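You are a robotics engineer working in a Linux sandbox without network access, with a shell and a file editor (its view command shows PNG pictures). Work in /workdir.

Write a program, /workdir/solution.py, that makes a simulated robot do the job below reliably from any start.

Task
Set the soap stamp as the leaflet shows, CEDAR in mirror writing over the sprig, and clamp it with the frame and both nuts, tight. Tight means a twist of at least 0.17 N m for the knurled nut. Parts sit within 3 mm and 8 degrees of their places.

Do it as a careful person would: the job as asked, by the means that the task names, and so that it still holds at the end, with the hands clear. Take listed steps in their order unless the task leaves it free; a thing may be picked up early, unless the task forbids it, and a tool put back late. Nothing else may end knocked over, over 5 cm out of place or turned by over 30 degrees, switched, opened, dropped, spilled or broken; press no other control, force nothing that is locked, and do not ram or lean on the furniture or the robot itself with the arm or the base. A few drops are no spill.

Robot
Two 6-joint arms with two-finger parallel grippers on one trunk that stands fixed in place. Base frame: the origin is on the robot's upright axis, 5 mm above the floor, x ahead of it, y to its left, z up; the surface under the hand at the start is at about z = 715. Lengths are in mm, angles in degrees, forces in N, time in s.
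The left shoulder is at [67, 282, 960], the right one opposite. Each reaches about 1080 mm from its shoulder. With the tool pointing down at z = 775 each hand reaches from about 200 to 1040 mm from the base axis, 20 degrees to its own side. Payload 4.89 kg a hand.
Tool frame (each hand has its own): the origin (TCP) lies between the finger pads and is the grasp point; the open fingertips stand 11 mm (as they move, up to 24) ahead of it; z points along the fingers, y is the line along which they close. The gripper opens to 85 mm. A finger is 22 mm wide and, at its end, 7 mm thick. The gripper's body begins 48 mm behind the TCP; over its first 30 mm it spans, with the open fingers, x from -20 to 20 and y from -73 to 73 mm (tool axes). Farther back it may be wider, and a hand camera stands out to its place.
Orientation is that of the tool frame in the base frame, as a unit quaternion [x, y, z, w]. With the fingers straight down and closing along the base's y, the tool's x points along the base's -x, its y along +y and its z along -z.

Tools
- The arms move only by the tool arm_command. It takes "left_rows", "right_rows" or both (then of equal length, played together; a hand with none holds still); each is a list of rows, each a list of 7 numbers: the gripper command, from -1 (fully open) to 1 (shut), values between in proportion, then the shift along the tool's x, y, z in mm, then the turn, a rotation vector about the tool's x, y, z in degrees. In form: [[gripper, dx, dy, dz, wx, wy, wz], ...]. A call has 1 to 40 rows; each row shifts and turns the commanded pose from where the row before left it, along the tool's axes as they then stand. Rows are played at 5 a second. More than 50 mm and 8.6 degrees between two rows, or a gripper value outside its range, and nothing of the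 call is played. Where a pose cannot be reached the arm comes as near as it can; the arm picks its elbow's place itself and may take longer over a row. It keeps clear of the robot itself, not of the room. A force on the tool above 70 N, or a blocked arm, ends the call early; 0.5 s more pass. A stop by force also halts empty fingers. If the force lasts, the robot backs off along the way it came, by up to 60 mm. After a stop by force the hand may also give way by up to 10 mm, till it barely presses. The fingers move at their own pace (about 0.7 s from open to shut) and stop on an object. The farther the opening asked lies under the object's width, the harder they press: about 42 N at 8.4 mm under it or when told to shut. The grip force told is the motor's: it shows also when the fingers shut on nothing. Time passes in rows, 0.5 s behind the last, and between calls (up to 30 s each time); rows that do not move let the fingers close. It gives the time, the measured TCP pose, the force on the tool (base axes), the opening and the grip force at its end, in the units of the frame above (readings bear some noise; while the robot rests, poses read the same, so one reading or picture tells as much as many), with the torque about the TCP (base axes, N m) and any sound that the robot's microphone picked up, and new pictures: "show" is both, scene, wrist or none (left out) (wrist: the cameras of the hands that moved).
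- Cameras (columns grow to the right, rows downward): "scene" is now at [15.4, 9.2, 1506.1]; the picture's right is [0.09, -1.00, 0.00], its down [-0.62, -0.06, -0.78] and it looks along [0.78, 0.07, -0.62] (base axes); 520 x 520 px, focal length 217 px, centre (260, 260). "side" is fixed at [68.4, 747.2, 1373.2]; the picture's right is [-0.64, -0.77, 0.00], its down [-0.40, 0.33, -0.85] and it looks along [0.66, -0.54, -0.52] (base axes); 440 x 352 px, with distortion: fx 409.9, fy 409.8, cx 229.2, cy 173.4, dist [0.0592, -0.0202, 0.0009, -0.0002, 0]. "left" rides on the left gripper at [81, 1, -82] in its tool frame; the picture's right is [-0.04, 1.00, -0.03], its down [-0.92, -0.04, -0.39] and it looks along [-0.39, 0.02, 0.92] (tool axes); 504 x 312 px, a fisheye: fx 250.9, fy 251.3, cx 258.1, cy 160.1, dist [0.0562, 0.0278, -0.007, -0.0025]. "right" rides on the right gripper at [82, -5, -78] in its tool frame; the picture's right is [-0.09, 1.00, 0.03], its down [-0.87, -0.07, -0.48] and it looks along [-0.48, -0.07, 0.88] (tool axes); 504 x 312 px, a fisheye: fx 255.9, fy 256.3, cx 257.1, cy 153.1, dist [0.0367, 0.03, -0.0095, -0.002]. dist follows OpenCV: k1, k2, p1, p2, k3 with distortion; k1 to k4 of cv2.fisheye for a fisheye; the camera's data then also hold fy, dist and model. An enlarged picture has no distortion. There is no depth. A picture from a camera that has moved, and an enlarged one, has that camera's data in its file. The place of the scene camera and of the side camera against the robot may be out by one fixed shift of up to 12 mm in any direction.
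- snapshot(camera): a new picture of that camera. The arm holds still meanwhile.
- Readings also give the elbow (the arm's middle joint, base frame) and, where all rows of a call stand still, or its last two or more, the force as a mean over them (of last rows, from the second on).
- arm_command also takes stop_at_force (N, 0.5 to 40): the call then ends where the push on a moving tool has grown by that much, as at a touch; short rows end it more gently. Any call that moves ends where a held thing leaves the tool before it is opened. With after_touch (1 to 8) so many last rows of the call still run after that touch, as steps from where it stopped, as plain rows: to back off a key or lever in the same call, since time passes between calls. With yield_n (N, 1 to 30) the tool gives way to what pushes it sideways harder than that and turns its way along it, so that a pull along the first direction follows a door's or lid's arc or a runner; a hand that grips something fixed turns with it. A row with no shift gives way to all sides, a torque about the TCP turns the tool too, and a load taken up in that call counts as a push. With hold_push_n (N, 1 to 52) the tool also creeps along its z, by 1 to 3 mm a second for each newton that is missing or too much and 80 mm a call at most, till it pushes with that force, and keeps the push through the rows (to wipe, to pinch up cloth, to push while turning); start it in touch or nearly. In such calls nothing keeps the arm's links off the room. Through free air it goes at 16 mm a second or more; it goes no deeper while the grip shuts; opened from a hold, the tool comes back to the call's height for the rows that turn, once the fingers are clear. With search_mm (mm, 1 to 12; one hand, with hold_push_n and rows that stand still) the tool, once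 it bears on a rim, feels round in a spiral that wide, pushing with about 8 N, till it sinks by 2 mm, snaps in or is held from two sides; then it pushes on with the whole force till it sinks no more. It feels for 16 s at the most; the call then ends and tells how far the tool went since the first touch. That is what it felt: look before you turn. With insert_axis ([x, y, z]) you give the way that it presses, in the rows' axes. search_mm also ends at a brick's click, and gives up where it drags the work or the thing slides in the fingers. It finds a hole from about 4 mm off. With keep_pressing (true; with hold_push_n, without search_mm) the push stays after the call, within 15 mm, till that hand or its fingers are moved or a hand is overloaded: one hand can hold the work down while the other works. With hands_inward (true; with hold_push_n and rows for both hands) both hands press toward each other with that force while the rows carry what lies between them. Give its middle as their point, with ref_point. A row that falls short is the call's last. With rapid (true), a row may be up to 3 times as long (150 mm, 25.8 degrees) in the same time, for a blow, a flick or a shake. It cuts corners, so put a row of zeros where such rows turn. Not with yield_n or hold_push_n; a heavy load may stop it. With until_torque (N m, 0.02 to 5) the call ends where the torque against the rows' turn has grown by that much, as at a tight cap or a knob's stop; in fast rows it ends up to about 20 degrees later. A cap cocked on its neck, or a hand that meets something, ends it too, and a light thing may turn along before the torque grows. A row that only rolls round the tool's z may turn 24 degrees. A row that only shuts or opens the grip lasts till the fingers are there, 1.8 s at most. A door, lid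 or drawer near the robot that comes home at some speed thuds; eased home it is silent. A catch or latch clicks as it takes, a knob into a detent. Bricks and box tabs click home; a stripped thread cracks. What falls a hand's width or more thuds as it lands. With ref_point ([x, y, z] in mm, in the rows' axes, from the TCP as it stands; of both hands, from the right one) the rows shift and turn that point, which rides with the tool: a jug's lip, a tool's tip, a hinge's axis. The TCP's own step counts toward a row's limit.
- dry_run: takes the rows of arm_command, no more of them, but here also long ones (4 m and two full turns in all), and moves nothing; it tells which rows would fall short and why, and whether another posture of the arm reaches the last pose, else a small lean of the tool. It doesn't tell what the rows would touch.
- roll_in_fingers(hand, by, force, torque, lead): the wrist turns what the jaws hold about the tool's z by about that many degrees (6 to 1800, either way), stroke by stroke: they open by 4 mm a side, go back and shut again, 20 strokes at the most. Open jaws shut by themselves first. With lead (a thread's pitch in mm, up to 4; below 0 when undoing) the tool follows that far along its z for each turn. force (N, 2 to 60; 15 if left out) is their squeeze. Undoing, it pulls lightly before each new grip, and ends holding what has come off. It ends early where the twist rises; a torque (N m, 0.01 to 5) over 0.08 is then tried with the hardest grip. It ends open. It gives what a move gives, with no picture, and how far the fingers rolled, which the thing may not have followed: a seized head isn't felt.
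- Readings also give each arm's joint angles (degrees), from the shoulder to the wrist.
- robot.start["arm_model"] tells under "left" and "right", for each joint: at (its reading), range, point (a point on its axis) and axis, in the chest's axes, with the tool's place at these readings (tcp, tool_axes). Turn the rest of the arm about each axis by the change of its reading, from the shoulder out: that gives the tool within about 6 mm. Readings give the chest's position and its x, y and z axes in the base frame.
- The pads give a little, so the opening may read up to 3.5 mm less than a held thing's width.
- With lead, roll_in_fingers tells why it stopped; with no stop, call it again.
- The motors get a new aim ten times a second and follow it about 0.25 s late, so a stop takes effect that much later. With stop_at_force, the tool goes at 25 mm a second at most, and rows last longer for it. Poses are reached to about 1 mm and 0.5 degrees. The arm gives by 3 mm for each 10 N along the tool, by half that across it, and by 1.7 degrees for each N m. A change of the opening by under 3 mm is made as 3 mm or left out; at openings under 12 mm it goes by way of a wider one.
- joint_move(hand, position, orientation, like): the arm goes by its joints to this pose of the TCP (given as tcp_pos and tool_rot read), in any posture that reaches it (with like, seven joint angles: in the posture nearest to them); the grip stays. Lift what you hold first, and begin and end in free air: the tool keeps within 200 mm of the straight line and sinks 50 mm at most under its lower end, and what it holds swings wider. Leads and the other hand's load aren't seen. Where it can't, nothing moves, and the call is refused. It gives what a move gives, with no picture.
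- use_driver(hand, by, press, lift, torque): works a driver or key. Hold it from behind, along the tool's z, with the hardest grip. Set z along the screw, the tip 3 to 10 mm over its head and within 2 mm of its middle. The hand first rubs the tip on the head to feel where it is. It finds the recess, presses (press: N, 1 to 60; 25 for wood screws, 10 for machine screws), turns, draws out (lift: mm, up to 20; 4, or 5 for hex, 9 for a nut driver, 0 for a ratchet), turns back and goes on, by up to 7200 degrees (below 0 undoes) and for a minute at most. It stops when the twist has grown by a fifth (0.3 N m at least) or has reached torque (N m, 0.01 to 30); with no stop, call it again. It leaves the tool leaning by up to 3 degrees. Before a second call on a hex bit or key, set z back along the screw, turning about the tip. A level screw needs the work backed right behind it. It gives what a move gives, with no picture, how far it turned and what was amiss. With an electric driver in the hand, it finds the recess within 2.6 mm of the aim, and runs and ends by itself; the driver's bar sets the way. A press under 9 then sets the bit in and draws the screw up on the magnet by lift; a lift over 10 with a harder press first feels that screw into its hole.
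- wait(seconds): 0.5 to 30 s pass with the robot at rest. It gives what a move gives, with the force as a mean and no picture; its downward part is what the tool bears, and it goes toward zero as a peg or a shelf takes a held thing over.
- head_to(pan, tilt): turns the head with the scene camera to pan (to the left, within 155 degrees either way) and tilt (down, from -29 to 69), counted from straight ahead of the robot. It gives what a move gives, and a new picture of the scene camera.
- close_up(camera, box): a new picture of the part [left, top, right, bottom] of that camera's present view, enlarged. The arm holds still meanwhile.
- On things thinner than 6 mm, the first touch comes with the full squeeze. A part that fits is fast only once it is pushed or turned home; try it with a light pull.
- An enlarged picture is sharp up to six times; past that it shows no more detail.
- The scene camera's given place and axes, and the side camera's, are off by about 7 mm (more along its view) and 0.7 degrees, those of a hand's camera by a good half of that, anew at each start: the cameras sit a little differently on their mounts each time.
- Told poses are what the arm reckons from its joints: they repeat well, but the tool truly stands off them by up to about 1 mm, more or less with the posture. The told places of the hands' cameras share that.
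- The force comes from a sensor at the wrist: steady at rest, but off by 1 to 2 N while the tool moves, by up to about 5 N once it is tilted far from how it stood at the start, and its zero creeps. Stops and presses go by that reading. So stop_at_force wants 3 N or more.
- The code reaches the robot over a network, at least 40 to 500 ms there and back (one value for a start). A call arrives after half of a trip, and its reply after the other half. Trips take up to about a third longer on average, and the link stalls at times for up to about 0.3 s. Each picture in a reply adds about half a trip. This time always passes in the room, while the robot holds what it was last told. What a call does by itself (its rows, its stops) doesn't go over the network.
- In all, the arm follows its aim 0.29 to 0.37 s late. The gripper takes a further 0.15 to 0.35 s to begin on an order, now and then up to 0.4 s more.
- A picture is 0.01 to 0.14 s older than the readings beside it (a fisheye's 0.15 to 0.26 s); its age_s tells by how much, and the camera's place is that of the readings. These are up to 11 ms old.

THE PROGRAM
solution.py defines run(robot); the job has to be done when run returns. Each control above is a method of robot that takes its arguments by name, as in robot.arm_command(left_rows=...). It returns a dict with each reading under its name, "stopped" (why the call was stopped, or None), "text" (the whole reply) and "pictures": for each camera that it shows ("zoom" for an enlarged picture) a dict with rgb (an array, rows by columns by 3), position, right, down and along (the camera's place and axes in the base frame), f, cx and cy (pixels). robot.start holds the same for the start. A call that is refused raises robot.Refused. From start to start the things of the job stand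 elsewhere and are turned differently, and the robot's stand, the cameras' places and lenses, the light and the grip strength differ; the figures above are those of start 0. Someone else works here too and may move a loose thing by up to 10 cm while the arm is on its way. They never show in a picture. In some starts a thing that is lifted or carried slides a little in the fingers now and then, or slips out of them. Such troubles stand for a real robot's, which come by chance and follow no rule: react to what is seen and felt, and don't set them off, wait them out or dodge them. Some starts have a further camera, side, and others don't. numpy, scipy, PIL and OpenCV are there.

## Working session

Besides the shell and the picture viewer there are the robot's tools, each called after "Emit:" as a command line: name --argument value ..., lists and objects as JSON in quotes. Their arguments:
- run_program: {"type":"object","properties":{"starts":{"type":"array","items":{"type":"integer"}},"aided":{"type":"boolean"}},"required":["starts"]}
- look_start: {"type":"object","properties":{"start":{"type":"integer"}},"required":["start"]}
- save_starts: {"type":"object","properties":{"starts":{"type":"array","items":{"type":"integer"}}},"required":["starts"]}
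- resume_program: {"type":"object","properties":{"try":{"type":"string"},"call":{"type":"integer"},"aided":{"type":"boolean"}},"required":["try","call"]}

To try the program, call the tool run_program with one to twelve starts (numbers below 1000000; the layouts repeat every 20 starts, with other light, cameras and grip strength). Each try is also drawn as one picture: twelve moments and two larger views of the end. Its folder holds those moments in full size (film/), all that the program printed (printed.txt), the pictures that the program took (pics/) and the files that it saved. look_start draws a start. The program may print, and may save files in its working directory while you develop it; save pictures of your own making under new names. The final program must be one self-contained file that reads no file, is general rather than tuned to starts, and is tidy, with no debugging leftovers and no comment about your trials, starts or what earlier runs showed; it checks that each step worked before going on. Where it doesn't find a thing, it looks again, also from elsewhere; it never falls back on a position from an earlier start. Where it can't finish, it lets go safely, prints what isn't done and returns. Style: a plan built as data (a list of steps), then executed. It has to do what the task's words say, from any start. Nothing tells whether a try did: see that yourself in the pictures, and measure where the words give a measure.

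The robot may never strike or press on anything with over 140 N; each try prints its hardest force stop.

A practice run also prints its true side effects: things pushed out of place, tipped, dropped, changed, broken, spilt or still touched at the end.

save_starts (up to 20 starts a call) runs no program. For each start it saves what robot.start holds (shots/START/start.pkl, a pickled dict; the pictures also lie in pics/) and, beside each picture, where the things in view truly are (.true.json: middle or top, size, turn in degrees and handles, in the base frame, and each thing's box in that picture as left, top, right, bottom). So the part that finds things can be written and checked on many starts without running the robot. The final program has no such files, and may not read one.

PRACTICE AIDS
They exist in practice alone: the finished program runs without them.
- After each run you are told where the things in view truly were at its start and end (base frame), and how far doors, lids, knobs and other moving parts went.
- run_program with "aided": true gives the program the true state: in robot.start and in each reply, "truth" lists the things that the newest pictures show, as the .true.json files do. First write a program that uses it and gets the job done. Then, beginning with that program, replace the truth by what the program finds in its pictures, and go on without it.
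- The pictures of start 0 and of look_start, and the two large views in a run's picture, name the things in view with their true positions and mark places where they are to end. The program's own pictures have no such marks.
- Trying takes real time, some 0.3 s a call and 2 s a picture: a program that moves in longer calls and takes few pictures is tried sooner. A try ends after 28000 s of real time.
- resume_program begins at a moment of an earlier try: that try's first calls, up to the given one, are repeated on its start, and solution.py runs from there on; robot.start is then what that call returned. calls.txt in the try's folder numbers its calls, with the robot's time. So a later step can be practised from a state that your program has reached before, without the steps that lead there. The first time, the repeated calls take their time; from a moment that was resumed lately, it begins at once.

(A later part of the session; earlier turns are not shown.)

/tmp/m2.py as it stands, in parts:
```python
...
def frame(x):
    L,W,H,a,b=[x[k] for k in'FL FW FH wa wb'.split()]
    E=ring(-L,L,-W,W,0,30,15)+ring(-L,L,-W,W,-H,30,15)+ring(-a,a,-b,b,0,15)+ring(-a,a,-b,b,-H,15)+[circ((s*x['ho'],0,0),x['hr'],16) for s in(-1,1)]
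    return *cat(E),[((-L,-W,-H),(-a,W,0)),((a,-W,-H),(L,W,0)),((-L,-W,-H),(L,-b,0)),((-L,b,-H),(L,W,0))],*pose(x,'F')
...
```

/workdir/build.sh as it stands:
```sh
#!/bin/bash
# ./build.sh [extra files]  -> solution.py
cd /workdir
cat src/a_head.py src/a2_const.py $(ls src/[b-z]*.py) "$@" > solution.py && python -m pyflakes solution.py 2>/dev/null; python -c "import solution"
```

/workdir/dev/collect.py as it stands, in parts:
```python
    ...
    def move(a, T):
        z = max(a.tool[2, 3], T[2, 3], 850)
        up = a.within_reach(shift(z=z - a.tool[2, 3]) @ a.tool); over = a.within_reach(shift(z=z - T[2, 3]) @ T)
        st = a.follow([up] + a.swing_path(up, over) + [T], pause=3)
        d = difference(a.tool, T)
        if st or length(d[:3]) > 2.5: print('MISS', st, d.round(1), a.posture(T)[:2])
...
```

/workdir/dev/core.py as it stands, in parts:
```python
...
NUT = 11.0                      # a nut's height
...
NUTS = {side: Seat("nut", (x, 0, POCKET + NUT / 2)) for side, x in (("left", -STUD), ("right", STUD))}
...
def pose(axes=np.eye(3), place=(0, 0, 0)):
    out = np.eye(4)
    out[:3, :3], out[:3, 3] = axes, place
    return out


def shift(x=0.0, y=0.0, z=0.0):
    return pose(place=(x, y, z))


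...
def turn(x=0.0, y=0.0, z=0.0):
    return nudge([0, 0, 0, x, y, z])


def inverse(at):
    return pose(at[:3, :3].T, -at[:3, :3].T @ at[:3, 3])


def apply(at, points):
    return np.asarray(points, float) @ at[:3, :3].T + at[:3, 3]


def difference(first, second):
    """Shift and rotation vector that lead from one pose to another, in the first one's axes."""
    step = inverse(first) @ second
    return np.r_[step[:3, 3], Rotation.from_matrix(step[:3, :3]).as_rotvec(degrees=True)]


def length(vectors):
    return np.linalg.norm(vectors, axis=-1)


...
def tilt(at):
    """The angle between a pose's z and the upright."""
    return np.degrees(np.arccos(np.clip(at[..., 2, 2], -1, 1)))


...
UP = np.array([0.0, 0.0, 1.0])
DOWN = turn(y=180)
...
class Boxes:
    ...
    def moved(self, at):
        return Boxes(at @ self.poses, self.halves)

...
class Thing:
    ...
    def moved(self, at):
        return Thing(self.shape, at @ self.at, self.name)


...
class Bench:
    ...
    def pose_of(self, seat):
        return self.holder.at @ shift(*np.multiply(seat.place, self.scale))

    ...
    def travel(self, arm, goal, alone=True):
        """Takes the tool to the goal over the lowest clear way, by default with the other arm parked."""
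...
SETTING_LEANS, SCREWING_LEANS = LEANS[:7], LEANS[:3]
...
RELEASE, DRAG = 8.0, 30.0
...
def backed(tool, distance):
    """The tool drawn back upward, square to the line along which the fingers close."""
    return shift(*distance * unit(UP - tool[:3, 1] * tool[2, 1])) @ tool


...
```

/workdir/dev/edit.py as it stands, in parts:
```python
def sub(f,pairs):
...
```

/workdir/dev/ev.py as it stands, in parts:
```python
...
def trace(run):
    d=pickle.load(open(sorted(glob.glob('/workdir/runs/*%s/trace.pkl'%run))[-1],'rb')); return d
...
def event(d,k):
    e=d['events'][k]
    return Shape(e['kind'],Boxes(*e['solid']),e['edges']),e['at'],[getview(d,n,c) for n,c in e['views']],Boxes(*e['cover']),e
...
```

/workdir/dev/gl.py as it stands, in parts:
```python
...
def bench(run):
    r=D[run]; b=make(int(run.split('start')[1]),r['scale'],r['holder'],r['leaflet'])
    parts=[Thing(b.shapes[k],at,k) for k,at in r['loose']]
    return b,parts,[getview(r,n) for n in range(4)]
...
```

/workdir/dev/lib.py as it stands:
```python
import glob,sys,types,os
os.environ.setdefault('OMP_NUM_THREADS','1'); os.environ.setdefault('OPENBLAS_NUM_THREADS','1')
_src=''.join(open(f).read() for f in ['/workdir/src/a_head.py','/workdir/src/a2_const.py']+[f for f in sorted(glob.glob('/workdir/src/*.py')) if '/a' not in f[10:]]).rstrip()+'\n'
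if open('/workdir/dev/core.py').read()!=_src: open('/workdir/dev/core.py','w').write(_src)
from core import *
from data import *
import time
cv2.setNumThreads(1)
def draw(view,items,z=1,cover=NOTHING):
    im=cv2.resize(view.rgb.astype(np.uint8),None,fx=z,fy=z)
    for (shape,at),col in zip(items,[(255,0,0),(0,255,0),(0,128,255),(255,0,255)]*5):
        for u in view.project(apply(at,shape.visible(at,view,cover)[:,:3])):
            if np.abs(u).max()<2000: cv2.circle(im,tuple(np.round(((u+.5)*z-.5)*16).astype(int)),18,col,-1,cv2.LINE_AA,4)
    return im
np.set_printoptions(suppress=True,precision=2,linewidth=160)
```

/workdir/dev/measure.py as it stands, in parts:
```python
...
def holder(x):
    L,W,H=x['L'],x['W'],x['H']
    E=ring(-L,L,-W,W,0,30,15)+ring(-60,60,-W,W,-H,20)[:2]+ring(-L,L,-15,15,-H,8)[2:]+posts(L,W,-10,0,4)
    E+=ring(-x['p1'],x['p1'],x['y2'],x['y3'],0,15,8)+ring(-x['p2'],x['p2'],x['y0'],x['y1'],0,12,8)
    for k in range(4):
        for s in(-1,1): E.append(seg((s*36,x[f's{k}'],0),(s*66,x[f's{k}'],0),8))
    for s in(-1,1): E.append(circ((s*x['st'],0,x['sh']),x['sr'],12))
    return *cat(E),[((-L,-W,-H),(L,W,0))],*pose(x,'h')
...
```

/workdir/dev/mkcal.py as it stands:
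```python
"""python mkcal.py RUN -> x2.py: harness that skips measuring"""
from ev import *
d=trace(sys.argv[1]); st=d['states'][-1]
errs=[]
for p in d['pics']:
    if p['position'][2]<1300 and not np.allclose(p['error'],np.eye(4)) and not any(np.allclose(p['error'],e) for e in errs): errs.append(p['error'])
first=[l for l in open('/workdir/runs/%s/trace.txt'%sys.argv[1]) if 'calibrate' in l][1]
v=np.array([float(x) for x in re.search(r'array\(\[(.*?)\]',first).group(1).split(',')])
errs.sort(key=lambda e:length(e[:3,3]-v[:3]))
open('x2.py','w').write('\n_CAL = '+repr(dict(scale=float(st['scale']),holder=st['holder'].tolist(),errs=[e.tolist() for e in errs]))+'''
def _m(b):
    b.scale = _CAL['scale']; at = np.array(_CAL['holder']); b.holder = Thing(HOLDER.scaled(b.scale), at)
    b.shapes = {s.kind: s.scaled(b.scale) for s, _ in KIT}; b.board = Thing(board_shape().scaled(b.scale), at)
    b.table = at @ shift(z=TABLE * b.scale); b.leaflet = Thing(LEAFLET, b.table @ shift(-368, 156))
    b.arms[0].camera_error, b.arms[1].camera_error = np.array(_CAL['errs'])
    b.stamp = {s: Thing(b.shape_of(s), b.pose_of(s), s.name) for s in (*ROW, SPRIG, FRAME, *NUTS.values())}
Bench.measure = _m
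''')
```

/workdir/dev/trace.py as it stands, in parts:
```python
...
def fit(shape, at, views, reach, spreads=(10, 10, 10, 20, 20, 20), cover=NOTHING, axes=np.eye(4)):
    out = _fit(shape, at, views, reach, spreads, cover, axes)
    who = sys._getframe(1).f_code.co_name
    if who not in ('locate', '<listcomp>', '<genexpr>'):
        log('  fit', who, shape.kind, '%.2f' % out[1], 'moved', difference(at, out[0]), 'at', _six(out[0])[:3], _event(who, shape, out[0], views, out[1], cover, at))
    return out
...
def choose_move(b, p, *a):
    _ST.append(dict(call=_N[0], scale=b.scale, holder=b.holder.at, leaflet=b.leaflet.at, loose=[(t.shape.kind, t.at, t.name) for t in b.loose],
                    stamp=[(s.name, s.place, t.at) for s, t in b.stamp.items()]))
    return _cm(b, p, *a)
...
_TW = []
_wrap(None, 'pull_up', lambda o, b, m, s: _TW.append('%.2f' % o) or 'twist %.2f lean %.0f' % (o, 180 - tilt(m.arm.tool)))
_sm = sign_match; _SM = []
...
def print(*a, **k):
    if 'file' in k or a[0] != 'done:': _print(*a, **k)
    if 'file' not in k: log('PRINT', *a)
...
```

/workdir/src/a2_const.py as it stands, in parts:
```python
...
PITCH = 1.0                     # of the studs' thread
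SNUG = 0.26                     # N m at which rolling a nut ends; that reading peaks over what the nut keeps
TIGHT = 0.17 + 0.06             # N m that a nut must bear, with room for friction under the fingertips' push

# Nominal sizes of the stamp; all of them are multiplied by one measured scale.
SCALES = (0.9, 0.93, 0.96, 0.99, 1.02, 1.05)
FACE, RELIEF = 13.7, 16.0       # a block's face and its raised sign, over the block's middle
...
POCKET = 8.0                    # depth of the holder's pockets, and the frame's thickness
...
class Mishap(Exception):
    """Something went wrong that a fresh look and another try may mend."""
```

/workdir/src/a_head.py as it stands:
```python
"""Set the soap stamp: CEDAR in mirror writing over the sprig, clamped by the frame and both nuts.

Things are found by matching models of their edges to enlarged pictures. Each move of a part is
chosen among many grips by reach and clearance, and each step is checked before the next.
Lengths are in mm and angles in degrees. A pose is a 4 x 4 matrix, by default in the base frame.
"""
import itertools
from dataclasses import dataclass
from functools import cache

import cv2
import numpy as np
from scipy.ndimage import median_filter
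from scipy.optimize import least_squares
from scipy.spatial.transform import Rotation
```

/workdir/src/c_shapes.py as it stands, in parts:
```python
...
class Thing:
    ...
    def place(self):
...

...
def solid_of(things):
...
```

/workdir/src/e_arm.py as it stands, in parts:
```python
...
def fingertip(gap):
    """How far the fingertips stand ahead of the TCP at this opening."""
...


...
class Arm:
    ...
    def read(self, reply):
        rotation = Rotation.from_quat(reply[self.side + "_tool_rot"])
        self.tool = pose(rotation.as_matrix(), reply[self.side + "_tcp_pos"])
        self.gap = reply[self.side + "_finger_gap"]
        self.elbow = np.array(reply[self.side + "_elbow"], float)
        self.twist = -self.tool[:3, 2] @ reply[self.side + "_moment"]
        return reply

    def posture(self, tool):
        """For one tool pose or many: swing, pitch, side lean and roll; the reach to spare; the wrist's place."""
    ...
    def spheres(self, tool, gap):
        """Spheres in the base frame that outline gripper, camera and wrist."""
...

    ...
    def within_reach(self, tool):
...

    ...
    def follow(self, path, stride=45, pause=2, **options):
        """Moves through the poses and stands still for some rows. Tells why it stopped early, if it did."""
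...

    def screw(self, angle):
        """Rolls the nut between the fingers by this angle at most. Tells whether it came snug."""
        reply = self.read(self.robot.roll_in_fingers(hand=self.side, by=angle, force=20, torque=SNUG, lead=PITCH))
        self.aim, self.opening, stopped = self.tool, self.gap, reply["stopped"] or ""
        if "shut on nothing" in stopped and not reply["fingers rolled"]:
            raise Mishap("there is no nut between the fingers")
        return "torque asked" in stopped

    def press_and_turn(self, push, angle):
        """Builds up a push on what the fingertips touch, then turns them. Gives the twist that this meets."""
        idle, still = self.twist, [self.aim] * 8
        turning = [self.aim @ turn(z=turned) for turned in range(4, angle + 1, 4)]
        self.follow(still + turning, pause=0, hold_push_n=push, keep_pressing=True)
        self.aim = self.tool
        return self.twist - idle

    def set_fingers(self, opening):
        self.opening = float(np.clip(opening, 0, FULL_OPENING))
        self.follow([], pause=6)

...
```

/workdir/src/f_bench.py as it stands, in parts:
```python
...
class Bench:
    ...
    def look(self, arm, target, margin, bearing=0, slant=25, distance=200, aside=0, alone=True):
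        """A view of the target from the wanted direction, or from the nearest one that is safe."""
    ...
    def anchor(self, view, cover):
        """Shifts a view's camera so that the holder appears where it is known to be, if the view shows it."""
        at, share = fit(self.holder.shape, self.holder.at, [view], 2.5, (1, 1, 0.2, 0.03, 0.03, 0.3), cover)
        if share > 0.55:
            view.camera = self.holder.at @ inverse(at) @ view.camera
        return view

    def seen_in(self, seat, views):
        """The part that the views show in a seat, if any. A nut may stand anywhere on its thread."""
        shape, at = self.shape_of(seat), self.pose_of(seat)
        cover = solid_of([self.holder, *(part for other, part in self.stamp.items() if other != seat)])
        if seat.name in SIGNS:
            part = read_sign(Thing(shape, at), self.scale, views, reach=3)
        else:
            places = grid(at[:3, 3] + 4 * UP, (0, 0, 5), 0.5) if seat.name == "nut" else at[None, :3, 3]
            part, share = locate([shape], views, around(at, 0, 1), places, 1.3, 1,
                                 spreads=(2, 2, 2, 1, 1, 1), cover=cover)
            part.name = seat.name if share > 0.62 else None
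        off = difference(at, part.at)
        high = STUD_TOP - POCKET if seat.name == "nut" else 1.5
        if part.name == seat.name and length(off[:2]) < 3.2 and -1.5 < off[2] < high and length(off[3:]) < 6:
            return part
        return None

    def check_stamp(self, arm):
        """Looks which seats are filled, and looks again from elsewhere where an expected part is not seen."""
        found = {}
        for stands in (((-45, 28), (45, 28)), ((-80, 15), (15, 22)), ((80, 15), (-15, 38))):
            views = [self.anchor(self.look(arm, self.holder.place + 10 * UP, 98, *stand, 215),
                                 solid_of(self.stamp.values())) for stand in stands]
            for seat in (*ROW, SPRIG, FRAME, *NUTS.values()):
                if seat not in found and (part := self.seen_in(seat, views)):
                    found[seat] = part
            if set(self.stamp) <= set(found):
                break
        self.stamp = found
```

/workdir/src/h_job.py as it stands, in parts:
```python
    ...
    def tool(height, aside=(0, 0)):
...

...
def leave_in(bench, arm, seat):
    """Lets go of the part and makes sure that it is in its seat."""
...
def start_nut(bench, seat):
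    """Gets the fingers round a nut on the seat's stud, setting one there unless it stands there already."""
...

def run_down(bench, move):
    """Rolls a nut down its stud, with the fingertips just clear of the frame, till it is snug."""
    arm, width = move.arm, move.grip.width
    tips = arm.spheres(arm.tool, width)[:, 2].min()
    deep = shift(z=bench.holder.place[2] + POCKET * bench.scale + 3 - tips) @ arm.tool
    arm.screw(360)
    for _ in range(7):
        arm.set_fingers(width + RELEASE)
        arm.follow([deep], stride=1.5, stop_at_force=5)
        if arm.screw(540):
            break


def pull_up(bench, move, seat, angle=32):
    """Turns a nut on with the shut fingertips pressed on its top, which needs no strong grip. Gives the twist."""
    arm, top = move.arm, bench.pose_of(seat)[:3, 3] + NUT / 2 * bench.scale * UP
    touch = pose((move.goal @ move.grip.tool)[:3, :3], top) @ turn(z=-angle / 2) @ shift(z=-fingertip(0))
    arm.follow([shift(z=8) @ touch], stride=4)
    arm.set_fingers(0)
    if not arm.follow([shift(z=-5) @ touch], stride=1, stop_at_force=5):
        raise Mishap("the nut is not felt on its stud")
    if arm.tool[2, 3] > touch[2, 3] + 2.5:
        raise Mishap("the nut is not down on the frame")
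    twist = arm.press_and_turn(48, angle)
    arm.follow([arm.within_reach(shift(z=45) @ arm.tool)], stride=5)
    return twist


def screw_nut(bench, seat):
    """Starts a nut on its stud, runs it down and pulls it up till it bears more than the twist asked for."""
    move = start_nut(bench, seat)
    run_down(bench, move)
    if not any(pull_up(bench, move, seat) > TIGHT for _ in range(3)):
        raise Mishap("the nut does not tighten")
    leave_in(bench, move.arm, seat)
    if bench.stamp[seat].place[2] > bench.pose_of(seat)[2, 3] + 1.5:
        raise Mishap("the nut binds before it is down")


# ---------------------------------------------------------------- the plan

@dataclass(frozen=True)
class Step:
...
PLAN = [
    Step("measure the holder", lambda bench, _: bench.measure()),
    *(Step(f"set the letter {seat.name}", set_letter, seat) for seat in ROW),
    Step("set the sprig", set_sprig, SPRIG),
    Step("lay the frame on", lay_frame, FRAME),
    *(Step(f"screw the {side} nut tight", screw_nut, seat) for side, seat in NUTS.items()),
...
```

```bash
cd /workdir && for s in 126 118 217 128; do echo == $s; grep -E "roll .*torque|press_and_turn|pull_up l at.*FORCE|pull_up r at.*FORCE|pull_up ->|straddle nut|NOTE|nut', '" runs/028_start$s/trace.txt | sed -E 's/ in row.*//; s/the twist at the wrist rose to the torque asked for/T/; s/array//g' | cut -c1-175 | head -$([ $s = 126 ] && echo 26 || echo 16); done
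```

```text
== 126
  84  299   inspect -> ('nut', 'nut', 0) (23s)
  96  386   inspect -> ('nut', 'nut', 0) (34s)
 299 1000   choose_move -> ('nut', 'left', 'grip', ([  -0.  ,   -0.  ,  -22.84,   -0.  ,   -0.  , -140.  ]), 'merit 0.84 open +14', 'pick', ([-41.,   0.,  -0.,  -5.]), 51, 'pu
 302 1011   fit straddle nut 0.92 moved [-0.79  0.39  0.   -0.   -0.   -0.  ] at [ 219.9 -231.6  -25.3] ev89
 317 1086     NOTE left hand out of reach, approached as far as the arm can: row 4 (row 4: joint 6 at its end (1 is at the shoulder); short by 2.0 mm and 9.0 degrees)
 327 1295     roll 540 T 144.0 [847.6, 42.2, 785.4] [0.02, -0.11, 0.02]
 330 1304     move pull_up l at [-67.97   0.58  41.67] err [-0.39  0.58  4.99] F [-0.2 -0.1  0.6] gap 0.0
 331 1313     move press_and_turn l at [-63.85   1.47  41.57] err [ 4.13  0.89 -0.1 ] F [-8.8 -4.7 48.8] gap 0.0 
 332 1318   pull_up -> twist 0.12 lean 0 (23s)
 335 1325     move pull_up l at [-67.17   0.56  41.47] err [0.41 0.56 4.79] F [-0.3  0.   0.9] gap 0.0
 336 1334     move press_and_turn l at [-63.47   0.56  41.17] err [ 3.7  0.  -0.3] F [-8.6 -5.1 46.9] gap 0.0 
 337 1340   pull_up -> twist 0.10 lean 0 (22s)
 340 1348     move pull_up l at [-67.49  -0.34  41.67] err [ 0.09 -0.34  4.99] F [-0.9 -0.2  0.6] gap 0.0
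 341 1359     move press_and_turn l at [-63.69  -0.14  41.37] err [ 3.81  0.2  -0.3 ] F [-9.2 -2.4 47.7] gap 0.0 
 342 1364   pull_up -> twist 0.10 lean 0 (24s)
 349 1386   choose_move -> ('nut', 'left', 'grip', ([  -0.  ,   -0.  ,  -22.09,   -0.  ,   -0.  , -100.  ]), 'merit 0.93 open +14', 'pick', ([-17.,  -0.,   0.,  28.]), 52, 'pu
 352 1399   fit straddle nut 0.86 moved [-0.53  2.86  0.   -0.   -0.   -0.  ] at [-68.11   2.86  12.9 ] ev98
 356 1421     roll 360 T 1.0 [851.7, 42.9, 785.5] [0.12, -0.09, 0.01]
 359 1439     roll 540 T 1.0 [852.3, 43.3, 784.8] [0.03, -0.07, 0.01]
 362 1446     move pull_up l at [-67.3   -0.34  41.57] err [ 0.29 -0.34  4.89] F [-0.8 -0.6  0.9] gap 0.0
 363 1454     move press_and_turn l at [-64.19  -0.03  41.27] err [ 3.11  0.32 -0.3 ] F [-9.7 -2.5 49.2] gap 0.0 
 364 1459   pull_up -> twist 0.10 lean 0 (20s)
 367 1466     move pull_up l at [-67.48   0.26  41.67] err [0.1  0.26 4.99] F [-0.6  0.1  0.2] gap 0.0
 368 1474     move press_and_turn l at [-64.67   0.59  41.27] err [ 2.81  0.32 -0.4 ] F [-11.5  -1.1  49.1] gap 0.0 
 369 1479   pull_up -> twist 0.13 lean 0 (20s)
 372 1485     move pull_up l at [-67.48   0.16  41.57] err [0.1  0.16 4.89] F [-0.8 -0.4  0.4] gap 0.0
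== 118
  96  350   inspect -> ('nut', 'nut', 0) (18s)
 102  365   inspect -> ('nut', 'nut', 0) (15s)
 252  835   inspect -> ('nut', 'nut', 0) (18s)
 258  850   inspect -> ('nut', 'nut', 0) (15s)
 381 1271   choose_move -> ('nut', 'right', 'grip', ([  -0.  ,   -0.  ,  -22.08,   -0.  ,   -0.  , -180.  ]), 'merit 0.93 open +14', 'pick', ([-0.,  0., -0.,  0.]), 195, 'put'
 383 1277   fit straddle nut 0.93 moved [-0.17 -0.05 -0.    0.   -0.    0.  ] at [249.75  -8.13 -14.01] ev103
 408 1529     roll 540 T 51.0 [776.1, 26.2, 776.7] [-0.06, -0.16, -0.02]
 411 1536     move pull_up r at [-68.37   0.13  41.95] err [-0.07  0.13  5.09] F [-1.3  0.   1.3] gap 0.0
 412 1544     move press_and_turn r at [-66.54   0.75  41.65] err [ 1.83  0.62 -0.3 ] F [-12.3 -11.9  48.5] gap 0.0 
 413 1549   pull_up -> twist 0.12 lean 0 (20s)
 416 1556     move pull_up r at [-67.98  -0.09  41.75] err [ 0.32 -0.09  4.89] F [-1.4  0.1  1.9] gap 0.0
 417 1564     move press_and_turn r at [-66.16   2.43  41.95] err [1.82 2.52 0.2 ] F [ -7.8 -11.9  49.3] gap 0.0 
 418 1569   pull_up -> twist 0.13 lean 0 (20s)
 421 1576     move pull_up r at [-68.37   0.13  41.85] err [-0.07  0.13  4.99] F [-1.4 -0.2  1.3] gap 0.0
 422 1584     move press_and_turn r at [-67.23   1.08  41.65] err [ 1.15  0.95 -0.2 ] F [-11.8  -9.9  48.5] gap 0.0 
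 423 1589   pull_up -> twist 0.10 lean 0 (20s)
== 217
  66  244   inspect -> ('nut', 'nut', 0) (27s)
 104  371   inspect -> ('nut', 'nut', 0) (15s)
 302  983   choose_move -> ('nut', 'right', 'grip', ([  -0.  ,   -0.  ,  -22.08,   -0.  ,   -0.  , -180.  ]), 'merit 0.93 open +14', 'pick', ([-7.,  0.,  0., -2.]), 285, 'put'
 304  990   fit straddle nut 0.93 moved [-0.02  0.12 -0.    0.   -0.    0.  ] at [357.89  27.38 -14.24] ev95
 338 1398     roll 540 T 50.0 [726.1, 63.7, 786.4] [0.11, -0.04, 0.01]
 341 1404     move pull_up r at [-69.29  -0.11  42.45] err [-0.75 -0.11  5.53] F [ 0.  -0.6 -0.7] gap 0.0
 342 1412     move press_and_turn r at [-67.87   1.47  42.15] err [ 1.42  1.58 -0.3 ] F [ -8.6 -11.1  47.5] gap 0.0 
 343 1417   pull_up -> twist 0.12 lean 0 (19s)
 346 1424     move pull_up r at [-68.58  -0.13  42.15] err [-0.05 -0.13  5.23] F [ 0.4 -0.8 -0.1] gap 0.0
 347 1431     move press_and_turn r at [-66.98   1.58  42.35] err [1.61 1.71 0.2 ] F [ -8.5 -11.9  47.4] gap 0.0 
 348 1435   pull_up -> twist 0.14 lean 0 (18s)
 351 1441     move pull_up r at [-68.53   0.28  42.25] err [0.   0.28 5.33] F [-0.7 -0.8  0.4] gap 0.0
 352 1448     move press_and_turn r at [-69.41   2.49  42.05] err [-0.87  2.21 -0.2 ] F [-8.2 -9.5 48.9] gap 0.0 
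 353 1453   pull_up -> twist 0.35 lean 0 (18s)
 361 1470   choose_move -> ('nut', 'right', 'grip', ([  -0.  ,   -0.  ,  -21.33,   -0.  ,   -0.  , -140.  ]), 'merit 1.05 open +8', 'pick', ([-13.,   0.,  -0., -26.]), 327, 'p
 363 1475   fit straddle nut 0.94 moved [ 0.04  0.3  -0.   -0.   -0.    0.  ] at [421.44  -2.84 -25.71] ev107
== 128
  90  314   inspect -> ('nut', 'nut', 0) (15s)
 110  362   inspect -> ('nut', 'nut', 0) (13s)
 176  544   inspect -> ('nut', 'nut', 0) (15s)
 196  595   inspect -> ('nut', 'nut', 0) (15s)
 262  768   inspect -> ('nut', 'nut', 0) (14s)
 282  814   inspect -> ('nut', 'nut', 0) (13s)
 459 1333   choose_move -> ('nut', 'right', 'grip', ([  -0.  ,   -0.  ,  -22.08,   -0.  ,   -0.  , -160.  ]), 'merit 0.93 open +14', 'pick', ([-2.,  0., -0.,  9.]), 432, 'put'
 461 1339   fit straddle nut 0.92 moved [-0.18  0.05 -0.   -0.   -0.    0.  ] at [ 316.63 -154.12  -25.27] ev119
 486 1605     roll 540 T 132.0 [736.8, 68.1, 784.1] [-0.05, -0.07, 0.02]
 489 1611     move pull_up r at [-68.39  -0.01  42.12] err [ 0.15 -0.01  5.19] F [-0.7  0.3  1.2] gap 0.0
 490 1619     move press_and_turn r at [-67.23   1.6   42.22] err [1.16 1.61 0.1 ] F [ -8.8 -10.4  47.8] gap 0.0 
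 491 1623   pull_up -> twist 0.32 lean 0 (18s)
 499 1642   choose_move -> ('nut', 'right', 'grip', ([  -0.  ,   -0.  ,  -21.33,   -0.  ,   -0.  , -100.  ]), 'merit 1.05 open +14', 'pick', ([-11.,   0.,  -0., -72.]), 272, '
 501 1647   fit straddle nut 0.00 moved [ 0.04 -0.04  0.    0.    0.   -0.  ] at [411.95  25.43 -25.3 ] ev128
 516 1674   inspect -> ('nut', 'nut', 0) (12s)
 516 1675   choose_move -> ('nut', 'right', 'grip', ([  -0.  ,   -0.  ,  -21.33,   -0.  ,   -0.  , -160.  ]), 'merit 1.05 open +14', 'pick', ([-18.,   0.,  -0.,  -3.]), 315, '
```

```bash
cd /workdir && cat > dev/x.py <<'E'

def _tq(b, _):
    seat = NUTS['left']; del b.stamp[NUTS['right']]
    nut = b.stamp[seat]; move = choose_move(b, nut, [nut.at], SCREWING_LEANS); arm = move.arm
    def state():
        r = b.robot.snapshot(camera=arm.side)['truth']
        n = min((t for t in r if 'nut' in t['name']), key=lambda t: length(np.array(t['centre']) - nut.place))
        return np.array(n['centre']), n['yaw'], [t['yaw'] for t in r if 'holder' in t['name']]
    b.travel(arm, arm.within_reach(backed(nut.at @ move.grip.tool, 40)))
    top = b.pose_of(seat)[:3, 3] + NUT / 2 * b.scale * UP
    c0 = state(); print(c0)
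    for name, extra in (('base', turn()), ('y+2', turn(y=2)), ('y-2', turn(y=-2)), ('x+2', turn(x=2)), ('x-2', turn(x=-2)), ('y+4', turn(y=4)), ('y-4', turn(y=-4)),
                        ('oy5', shift(y=5)), ('ox5', shift(x=5)), ('ox-5', shift(x=-5)), ('r90', turn(z=90)), ('r45', turn(z=45)), ('base', turn())):
        touch = pose((move.goal @ move.grip.tool)[:3, :3], top) @ turn(z=-16) @ extra @ shift(z=-fingertip(0))
        arm.follow([shift(z=8) @ touch], stride=4); arm.set_fingers(0)
        r0 = b.robot.wait(seconds=1)
        arm.follow([shift(z=-5) @ touch], stride=1, stop_at_force=5); t0 = arm.tool
        r = arm.read(b.robot.arm_command(**{arm.side + '_rows': [[1, 0, 0, 0, 0, 0, a] for a in [0] * 8 + [4] * 8]}, hold_push_n=48, keep_pressing=True)); arm.aim = arm.tool
        F, M = (arm.tool[:3, :3].T @ (np.array(r[arm.side + k]) - r0[arm.side + k]) for k in ('_wrist_force', '_moment'))
        Mt = M - np.cross([0, 0, fingertip(0)], F); cop = np.array([-Mt[1], Mt[0]]) / F[2]
        ax = apply(inverse(arm.tool), top); Mn = M - np.cross(ax, F); d = difference(t0, arm.tool)
        arm.follow([shift(z=45) @ arm.tool], stride=5); c = state()
        print(name, 'tw %.2f nut %.2f' % (-M[2], -Mn[2]), 'F', F.round().astype(int), 'cop', cop.round(1), 'axis', ax[:2].round(1), 'rot', d[3:].round(1), (c[0] - c0[0])[:2], c[1:])
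PLAN[1:] = [Step('torque', _tq)]
PATIENCE = 1
E
cd dev && python mkcal.py 028_start126 && cd .. && ./build.sh dev/trace.py dev/resume.py dev/x.py dev/x2.py; sed -n 326,333p runs/028_start126/calls.txt
```

```text
326 1072.3 s arm_command
327 1089.5 s roll_in_fingers
328 1094.2 s arm_command
329 1096.5 s arm_command
330 1100.1 s arm_command
331 1104.0 s arm_command
332 1107.1 s arm_command
333 1109.1 s arm_command
```

Emit:
resume_program --try "028_start126" --call 332 --aided true

```text
start 126: the program ran to its end; ended at 1342 s after 101 calls; force stops 0; side effects: none; picture: runs/029_start126/film.png
truly, at the start (base frame, mm): letter block middle [931.0, 172.0, 745.0], turned 22.0 degrees; letter block middle [751.0, -96.0, 745.0], turned -53.0 degrees; letter block middle [939.0, 239.0, 745.0], turned -178.0 degrees; letter block middle [698.0, 236.0, 729.0], turned -87.0 degrees; letter block middle [951.0, 291.0, 745.0], turned -6.0 degrees; sprig block middle [817.0, -427.0, 740.0], turned 141.0 degrees; clamp frame middle [876.0, -263.0, 742.0], turned 157.0 degrees; knurled nut middle [889.0, -425.0, 724.0], turned -33.0 degrees; knurled nut middle [623.0, -251.0, 724.0], turned -155.0 degrees; type holder middle [849.0, -25.0, 748.0], turned -89.0 degrees; type board middle [849.0, -25.0, 730.0], turned -89.0 degrees
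truly, at the end (base frame, mm): letter block middle [864.0, -49.0, 756.0], turned -89.0 degrees; letter block middle [864.0, -37.0, 756.0], turned -89.0 degrees; letter block middle [864.0, -25.0, 756.0], turned -89.0 degrees; letter block middle [864.0, -13.0, 756.0], turned -89.0 degrees; letter block middle [863.0, 0.0, 756.0], turned -89.0 degrees; sprig block middle [837.0, -26.0, 756.0], turned -89.0 degrees; clamp frame middle [851.0, -26.0, 753.0], turned -89.0 degrees; knurled nut middle [889.0, -425.0, 724.0], turned -33.0 degrees; knurled nut middle [850.0, 42.0, 762.0], turned -108.0 degrees
truly, parts that move: brown carton left wall turns from 90 (shut) to 0 (open) degrees: 2 at the start, 2 to 2 on the way, 2 at the end; brown carton left bottom flap turns from 90 (shut) to 0 (open) degrees: 0 at the start, 0 to 0 on the way, 0 at the end
(array([848.,  42., 762.]), -104.0, [-89.0])
base tw 0.13 nut -46.64 F [  6  -9 -49] cop [-2.9  4.2] axis [2.7 3.9] rot [ 0.3 -0.5 31.8] [0. 0.] (-104.0, [-89.0])
y+2 tw 0.11 nut 64.30 F [ 14   9 -48] cop [-7.  -4.3] axis [ 0.5 -4.3] rot [-0.5 -1.1 31.6] [1. 0.] (-106.0, [-89.0])
y-2 tw 0.09 nut -44.15 F [  4  -9 -48] cop [-2.   4.5] axis [3.4 3.4] rot [ 0.3 -0.2 31.9] [1. 0.] (-106.0, [-89.0])
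x+2 tw 0.17 nut -63.16 F [ 11  -9 -49] cop [-5.4  4.3] axis [1.1 4.8] rot [-0.3  0.2 31.6] [1. 0.] (-106.0, [-89.0])
x-2 tw 0.29 nut -0.90 F [  3   0 -47] cop [-1.7  0.2] axis [ 3.3 -0.1] rot [ 0.4 -0.9 31.5] [1. 0.] (-106.0, [-89.0])
y+4 tw 0.11 nut 70.42 F [ 16   8 -48] cop [-8.  -3.9] axis [ 0.5 -4.1] rot [-0.9 -1.1 31.6] [1. 0.] (-106.0, [-89.0])
y-4 tw 0.09 nut -48.06 F [  4 -10 -46] cop [-1.9  4.9] axis [3.4 4.4] rot [ 0.5 -0.3 32.4] [1. 0.] (-106.0, [-89.0])
oy5 tw 0.11 nut 14.03 F [  7  -7 -48] cop [-3.4  3.7] axis [-0.6 -1.4] rot [ 0.4 -0.7 31.7] [2. 0.] (-106.0, [-89.0])
ox5 tw 0.08 nut -42.35 F [ 11  -5 -49] cop [-5.5  2.5] axis [-2.8  5. ] rot [ 0.2 -0.7 31.5] [2. 0.] (-106.0, [-89.0])
ox-5 tw 0.30 nut -37.54 F [ 10  -7 -50] cop [-4.6  3.3] axis [ 5.8 -0.2] rot [ 0.2 -0.2 31.6] [2. 0.] (-107.0, [-89.0])
r90 tw 0.15 nut -21.09 F [ -4  -9 -48] cop [1.9 4.3] axis [ 1.9 -1.3] rot [-0.5  0.  31.5] [2. 0.] (-108.0, [-89.0])
r45 tw 0.15 nut -59.57 F [  4 -15 -50] cop [-1.7  7.3] axis [3.4 2.1] rot [-0.2 -0.2 31.3] [2. 0.] (-108.0, [-89.0])
base tw 0.09 nut -49.39 F [  9  -8 -47] cop [-4.4  4.3] axis [2.  3.7] rot [ 0.3 -0.4 31.8] [2. 0.] (-108.0, [-89.0])
twists calls 97 pictures 0 cpu 4
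```

```bash
cd /workdir && cat > dev/x.py <<'E'

def _tq(b, _):
    seat = NUTS['left']; del b.stamp[NUTS['right']]
    nut = b.stamp[seat]
    def state():
        r = b.robot.snapshot(camera=arm.side)['truth']
        n = min((t for t in r if 'nut' in t['name']), key=lambda t: length(np.array(t['centre']) - nut.place))
        return np.array(n['centre']), n['yaw']
    top = b.pose_of(seat)[:3, 3] + NUT / 2 * b.scale * UP; c0 = None
    for arm in b.arms:
      for roll, lean, off, tip in ((90, 5, 7, 0), (90, 5, 3, 0), (90, 5, 0, 0), (90, 5, 5, 1), (90, 5, 5, -1), (90, 5, 5, 2), (90, 10, 5, 0), (-90, 5, 5, 0)):
        swing = arm.posture(shift(*top) @ DOWN)[0][0]
        touch = shift(*top) @ turn(z=swing) @ turn(y=-lean) @ turn(x=tip) @ shift(x=off) @ turn(z=roll) @ DOWN @ shift(z=-fingertip(0))
        about = lambda a: shift(*top) @ turn(z=-a) @ shift(*-top)
        touch = about(-8) @ touch
        arm.set_fingers(0); b.travel(arm, shift(z=12) @ touch)
        c0 = c0 or state()
        r0 = b.robot.wait(seconds=1)
        arm.follow([shift(z=-5) @ touch], stride=1, stop_at_force=5); t0 = arm.tool
        rows = arm.rows([arm.aim] * 8 + [about(a) @ arm.aim for a in range(3, 19, 3)], 45, 0)
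        r = arm.read(b.robot.arm_command(**{arm.side + '_rows': rows}, hold_push_n=48, keep_pressing=True)); arm.aim = arm.tool
        F, M = (arm.tool[:3, :3].T @ (np.array(r[arm.side + k]) - r0[arm.side + k]) for k in ('_wrist_force', '_moment'))
        Mt = 1000 * M - np.cross([0, 0, fingertip(0)], F); cop = np.array([-Mt[1], Mt[0]]) / F[2]
        ax = apply(inverse(arm.tool), top); Mn = M - np.cross(ax, F) / 1000; d = difference(t0, arm.tool)
        arm.follow([shift(z=45) @ arm.tool], stride=5); c = state()
        print(arm.side[0], roll, lean, off, tip, 'tw %.2f nut %.2f' % (-M[2], -Mn[2]), 'F', F.round().astype(int), 'cop', cop.round(), 'axis', ax[:2].round(), 'd', d[:2].round(), (c[0] - c0[0])[:2], c[1])
PLAN[1:] = [Step('torque', _tq)]
PATIENCE = 1
E
./build.sh dev/trace.py dev/resume.py dev/x.py dev/x2.py
```

```text
(no output)
```

Emit:
resume_program --try "028_start126" --call 332 --aided true

```text
start 126: the program ran to its end; ended at 1424 s after 125 calls; force stops 0; side effects: none; picture: runs/030_start126/film.png
truly, at the start (base frame, mm): letter block middle [931.0, 172.0, 745.0], turned 22.0 degrees; letter block middle [751.0, -96.0, 745.0], turned -53.0 degrees; letter block middle [939.0, 239.0, 745.0], turned -178.0 degrees; letter block middle [698.0, 236.0, 729.0], turned -87.0 degrees; letter block middle [951.0, 291.0, 745.0], turned -6.0 degrees; sprig block middle [817.0, -427.0, 740.0], turned 141.0 degrees; clamp frame middle [876.0, -263.0, 742.0], turned 157.0 degrees; knurled nut middle [889.0, -425.0, 724.0], turned -33.0 degrees; knurled nut middle [623.0, -251.0, 724.0], turned -155.0 degrees; type holder middle [849.0, -25.0, 748.0], turned -89.0 degrees; type board middle [849.0, -25.0, 730.0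], turned -89.0 degrees
truly, at the end (base frame, mm): letter block middle [865.0, -48.0, 756.0], turned -89.0 degrees; letter block middle [865.0, -36.0, 756.0], turned -89.0 degrees; letter block middle [865.0, -24.0, 756.0], turned -89.0 degrees; letter block middle [865.0, -12.0, 756.0], turned -89.0 degrees; letter block middle [864.0, 1.0, 756.0], turned -89.0 degrees; sprig block middle [838.0, -25.0, 756.0], turned -89.0 degrees; clamp frame middle [852.0, -25.0, 753.0], turned -89.0 degrees; knurled nut middle [889.0, -425.0, 724.0], turned -33.0 degrees; knurled nut middle [851.0, 43.0, 762.0], turned -114.0 degrees
l 90 5 7 0 tw 0.19 nut 0.21 F [ -1   9 -48] cop [2. 4.] axis [ 2. 10.] d [ 1. -3.] [1. 0.] -104.0
l 90 5 3 0 tw 0.27 nut 0.25 F [  3   9 -47] cop [-2.  3.] axis [-0.  5.] d [ 1. -2.] [1. 0.] -105.0
l 90 5 0 0 tw 0.28 nut 0.26 F [  4  11 -48] cop [-0.  2.] axis [-1.  2.] d [ 1. -2.] [1. 0.] -105.0
l 90 5 5 1 tw 0.21 nut 0.23 F [ -1   5 -46] cop [9. 3.] axis [1. 9.] d [ 1. -3.] [1. 0.] -105.0
l 90 5 5 -1 tw 0.31 nut 0.30 F [  2  18 -49] cop [-6.  3.] axis [-0.  5.] d [ 1. -0.] [1. 0.] -108.0
l 90 5 5 2 tw 0.01 nut 0.02 F [  0   5 -46] cop [7. 4.] axis [2. 9.] d [ 1. -3.] [2. 0.] -108.0
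l 90 10 5 0 tw 0.23 nut 0.22 F [  2   7 -46] cop [1. 4.] axis [0. 8.] d [ 1. -3.] [ 2. -1.] -108.0
l -90 5 5 0 tw 0.54 nut 0.55 F [ -1 -13 -49] cop [-1. -1.] axis [-1. -6.] d [-1.  1.] [ 2. -1.] -113.0
r 90 5 7 0 tw 0.21 nut 0.21 F [  1  10 -48] cop [1. 3.] axis [ 1. 10.] d [ 1. -2.] [ 2. -1.] -113.0
r 90 5 3 0 tw 0.27 nut 0.26 F [  6  13 -48] cop [-1.  5.] axis [1. 4.] d [ 0. -2.] [2. 0.] -113.0
r 90 5 0 0 tw 0.26 nut 0.25 F [  5  13 -48] cop [3. 3.] axis [-0.  2.] d [ 0. -2.] [2. 0.] -113.0
r 90 5 5 1 tw 0.17 nut 0.16 F [  3   5 -47] cop [6. 3.] axis [1. 9.] d [ 1. -4.] [2. 0.] -113.0
r 90 5 5 -1 tw 0.31 nut 0.31 F [  5  17 -48] cop [-6.  3.] axis [1. 5.] d [ 0. -0.] [3. 0.] -114.0
r 90 5 5 2 tw 0.16 nut 0.14 F [  2   3 -47] cop [11.  3.] axis [2. 9.] d [ 0. -4.] [3. 0.] -114.0
r 90 10 5 0 tw 0.22 nut 0.20 F [  3   9 -45] cop [1. 4.] axis [1. 7.] d [-0. -3.] [3. 0.] -114.0
r -90 5 5 0 tw 0.24 nut 0.24 F [ -3 -11 -47] cop [-1. -4.] axis [-1. -7.] d [-1.  2.] [3. 1.] -114.0
twists calls 121 pictures 0 cpu 1
```

```bash
cd /workdir && grep -n "class Thing" -A28 src/c_shapes.py | grep -nE "property|def " ; python - <<'E'
import sys; sys.path.insert(0,'dev')
from edit import sub
sub('src/a2_const.py',[(('SNUG = 0.26','\n# Nominal sizes'),'''
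# Twists in N m. In a pinch the reading peaks over what the nut keeps, so TIGHT lies well over the 0.17 asked for.
TIGHT, FIRM = 0.26, 0.36
''')])
sub('src/e_arm.py',[
('''        self.twist = -self.tool[:3, 2] @ reply[self.side + "_moment"]
''','''        self.twist = -self.tool[:3, 2] @ reply[self.side + "_moment"]
'''),
(('    def screw(self, angle):','        self.aim, self.opening, stopped'),'''    def screw(self, angle, twist):
        """Rolls the nut between the fingers by this angle at most. Tells whether it met this twist."""
        reply = self.read(self.robot.roll_in_fingers(hand=self.side, by=angle, force=20, torque=twist, lead=PITCH))
'''),
(('    def press_and_turn(self, push, angle):','    def set_fingers'),'''    def press_and_turn(self, pivot):
        """Builds up a push, then turns clockwise about the upright through the pivot. Gives the twist that it meets."""
        idle, still = self.twist, [self.aim] * 8
        turning = [shift(*pivot) @ turn(z=-angle) @ shift(*-pivot) @ self.aim for angle in range(3, 22, 3)]
        self.follow(still + turning, pause=0, hold_push_n=48, keep_pressing=True)
        self.aim = self.tool
        return self.twist - idle

''')])
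sub('src/h_job.py',[(('def run_down(bench, move):','\n# ---------------------------------------------------------------- the plan'),'''def run_down(bench, move):
    """Rolls a nut down its stud, with the fingertips just clear of the frame. Gives the twist that it has met."""
    arm, width = move.arm, move.grip.width
    tips = arm.spheres(arm.tool, width)[:, 2].min()
    deep = shift(z=bench.holder.place[2] + POCKET * bench.scale + 3 - tips) @ arm.tool
    arm.screw(360, TIGHT)
    for _ in range(7):
        arm.set_fingers(width + RELEASE)
        arm.follow([deep], stride=1.5, stop_at_force=5)
        if arm.screw(540, TIGHT):
            return FIRM if arm.screw(50, FIRM) else TIGHT
    return 0.0


def pull_up(bench, arm, seat, cant):
    """Turns a nut on with a fingertip's edge pressed across its top, which needs no grip. Gives the twist."""
    top = bench.pose_of(seat)[:3, 3] + NUT / 2 * bench.scale * UP
    swing = arm.posture(shift(*top) @ DOWN)[0][0]
    touch = shift(*top) @ turn(z=swing + 8) @ turn(x=cant, y=-5) @ turn(z=90) @ DOWN @ shift(z=-fingertip(0))
    arm.set_fingers(0)
    bench.travel(arm, shift(z=14) @ touch)
    if not arm.follow([shift(z=-5) @ touch], stride=1, stop_at_force=5):
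        raise Mishap("the nut is not felt on its stud")
    twist = arm.press_and_turn(top)
    arm.follow([arm.within_reach(shift(z=45) @ arm.tool)], stride=5)
    return twist


def screw_nut(bench, seat):
    """Starts a nut on its stud and runs it down tight. Where the pinch is weak, a pressed fingertip helps out."""
    move = start_nut(bench, seat)
    twist = run_down(bench, move)
    leave_in(bench, move.arm, seat)
    if bench.stamp[seat].place[2] > bench.pose_of(seat)[2, 3] + 1.5:
        raise Mishap("the nut is not down on the frame")
    if twist < FIRM:
        pulled_up = any(pull_up(bench, move.arm, seat, cant) > TIGHT for cant in (-0.7, -1.5, 0.3))
        bench.check_stamp(move.arm)
        if twist < TIGHT and not pulled_up:
            raise Mishap("the nut does not tighten")

''')])
sub('src/f_bench.py',[('''    def seen_in(self, seat, views):''','''    def follow_holder(self, views):
        """Notes the holder's new place if the views show that it has been pushed along the board."""
        at, share = fit(self.holder.shape, self.holder.at, views, 3.5, (3, 3, 0.01, 0.01, 0.01, 1),
                        solid_of(self.stamp.values()))
        if share > 0.5 and length(difference(self.holder.at, at)) > 2:
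            self.holder.at = at

    def seen_in(self, seat, views):'''),
('''            views = [self.anchor(self.look(arm, self.holder.place + 10 * UP, 98, *stand, 215),
                                 solid_of(self.stamp.values())) for stand in stands]
''','''            views = [self.look(arm, self.holder.place + 10 * UP, 98, *stand, 215) for stand in stands]
            self.follow_holder(views)
            for view in views:
                self.anchor(view, solid_of(self.stamp.values()))
'''),
('''            view.camera = self.holder.at @ inverse(at) @ view.camera
        return view
''','''            view.camera = self.holder.at @ inverse(at) @ view.camera
''')])
sub('dev/trace.py',[("lambda o, b, m, s: _TW.append('%.2f' % o) or 'twist %.2f lean %.0f' % (o, 180 - tilt(m.arm.tool)))","lambda o, *a: _TW.append('p%.2f' % o) or o)\n_wrap(None, 'run_down', lambda o, *a: _TW.append(o) or o)")])
E
./build.sh; cat dev/ev.py | head -40
```

```text
7:182-    @property
8:183-    def place(self):
11:186-    @property
12:187-    def points(self):
15:190-    @property
16:191-    def solid(self):
19:194-    def moved(self, at):
23:198-def solid_of(things):
"""python ev.py RUN ev ev ... [z=1] [crop=1] -> pics/m.png"""
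from lib import *
import sys
def trace(run):
    d=pickle.load(open(sorted(glob.glob('/workdir/runs/*%s/trace.pkl'%run))[-1],'rb')); return d
def getview(d,n,cam=None):
    p=dict(d['pics'][n]); p['rgb']=cv2.imdecode(p['rgb'],1); v=View(p,p['error'])
    if cam is not None: v.camera=cam
    return v
def event(d,k):
    e=d['events'][k]
    return Shape(e['kind'],Boxes(*e['solid']),e['edges']),e['at'],[getview(d,n,c) for n,c in e['views']],Boxes(*e['cover']),e
if __name__=='__main__':
    o=dict(a.split('=') for a in sys.argv[2:] if '=' in a)
    d=trace(sys.argv[1]); ims=[]
    for k in [a for a in sys.argv[2:] if '=' not in a]:
        if k[0]=='p': ims.append(getview(d,int(k[1:])).rgb); continue
        sh,at,views,cover,e=event(d,int(k))
        for v in views:
            if 'crop' in o:
                u=v.project(apply(at,sh.points)); c=(u.min(0)+u.max(0))/2; h=(u.max(0)-u.min(0)).max()*float(o['crop'])/2
                z=max(1,round(250/h)); im=draw(v,[(sh,at)],z,cover)
                ims.append(cv2.getRectSubPix(im,(500,500),tuple(float(x) for x in c*z)))
            else: ims.append(draw(v,[(sh,at)],1,cover))
    show(ims,cols=int(o.get('cols',4)),size=int(o.get('size',0)) or None)
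```

```bash
cd /workdir/dev && cat > t10.py <<'E'
from ev import *
rng=np.random.default_rng(0); res={0:[],3:[],5:[],8:[]}
for run in sys.argv[1:]:
    d=trace(run); E=d['events']
    ks=[k for k in range(len(E)-2) if E[k]['who']==E[k+1]['who']=='anchor' and E[k+2]['who']=='seen_in']
    row=[]
    for k in ks:
        sh,_,v1,cover,e=event(d,k); v2=event(d,k+1)[2]; at0=e['start']
        ref,s=fit(sh,at0,v1+v2,3.5,(3,3,.01,.01,.01,1),cover); res[0].append((length(difference(at0,ref)),s)); row.append('%.1f'%res[0][-1][0])
        if k in ks[-3:] or k==ks[2]:
          for o in (3,5,8):
            m=shift(*at0[:3,3])@shift(*turn(z=rng.uniform(0,360))[:3,0]*o)@turn(z=rng.normal()*o/4)@shift(*-at0[:3,3])
            a,s=fit(sh,m@at0,v1+v2,3.5,(3,3,.01,.01,.01,1),cover.moved(m)); res[o].append((length(difference(ref,a)),s))
    print(run,' '.join(row[:16]))
for o,r in res.items():
    r=np.array(r); print(o,len(r),'err pct',np.percentile(r[:,0],[50,90,100]).round(1),'share',np.percentile(r[:,1],[0,50]).round(2),'bad',r[r[:,0]>1.5].round(2).tolist() if o else '')
E
timeout 560 python t10.py 028_start126 028_start213 028_start201 028_start210 028_start205 014_start119 014_start112 014_start116
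```

```text
028_start126 0.2 0.2 0.3 0.4 0.3 0.4 0.6 1.1 1.7 2.0 2.3 2.4 3.0 2.6 2.5 3.1
028_start213 1.2 1.1 1.1 1.0 1.3 1.1 1.1 1.5 1.4
028_start201 0.7 0.6 0.7 0.3 0.5 0.6 0.7 0.6 1.0
028_start210 0.3 0.4 0.5 0.5 0.5 0.4 0.4 0.4 0.5 0.6 0.6 0.7 1.6
028_start205 0.3 0.2 0.2 0.3 0.3 0.3 0.2 0.7 1.2 1.2
014_start119 0.6 0.5 0.4 0.6 0.4 0.5 0.3 0.5 0.2 0.5
014_start112 0.0 0.4 0.3 0.4 0.2 0.5 0.2 0.2 0.4 0.2 0.3 0.8
014_start116 0.3 0.2 0.4 0.3 0.4 0.3 0.3 0.3 0.5
0 96 err pct [0.5 2.4 3.3] share [0.39 0.82] bad 
3 32 err pct [0.  0.3 4.7] share [0.35 0.8 ] bad [[2.57, 0.35], [4.67, 0.83], [2.14, 0.39]]
5 32 err pct [0.1 5.5 6.3] share [0.27 0.72] bad [[4.41, 0.27], [2.63, 0.81], [2.96, 0.32], [4.91, 0.3], [5.83, 0.52], [4.55, 0.27], [5.57, 0.32], [5.94, 0.39], [3.8, 0.29], [3.84, 0.68], [4.1, 0.32], [3.11, 0.57], [6.25, 0.47]]
8 32 err pct [6.1 7.  9.3] share [0.22 0.5 ] bad [[6.25, 0.68], [6.46, 0.66], [9.28, 0.22], [5.6, 0.45], [7.53, 0.36], [6.2, 0.52], [6.76, 0.57], [6.73, 0.55], [6.94, 0.24], [5.97, 0.28], [6.08, 0.47], [6.47, 0.28], [6.96, 0.39], [6.95, 0.29], [6.11, 0.4], [6.69, 0.6], [5.17, 0.26], [5.25, 0.41], [6.15, 0.67], [3.47, 0.32], [7.02, 0.3], [3.14, 0.61], [4.95, 0.4], [5.35, 0.72], [3.78, 0.56], [7.33, 0.25], [3.85, 0.57], [5.79, 0.54]]
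```

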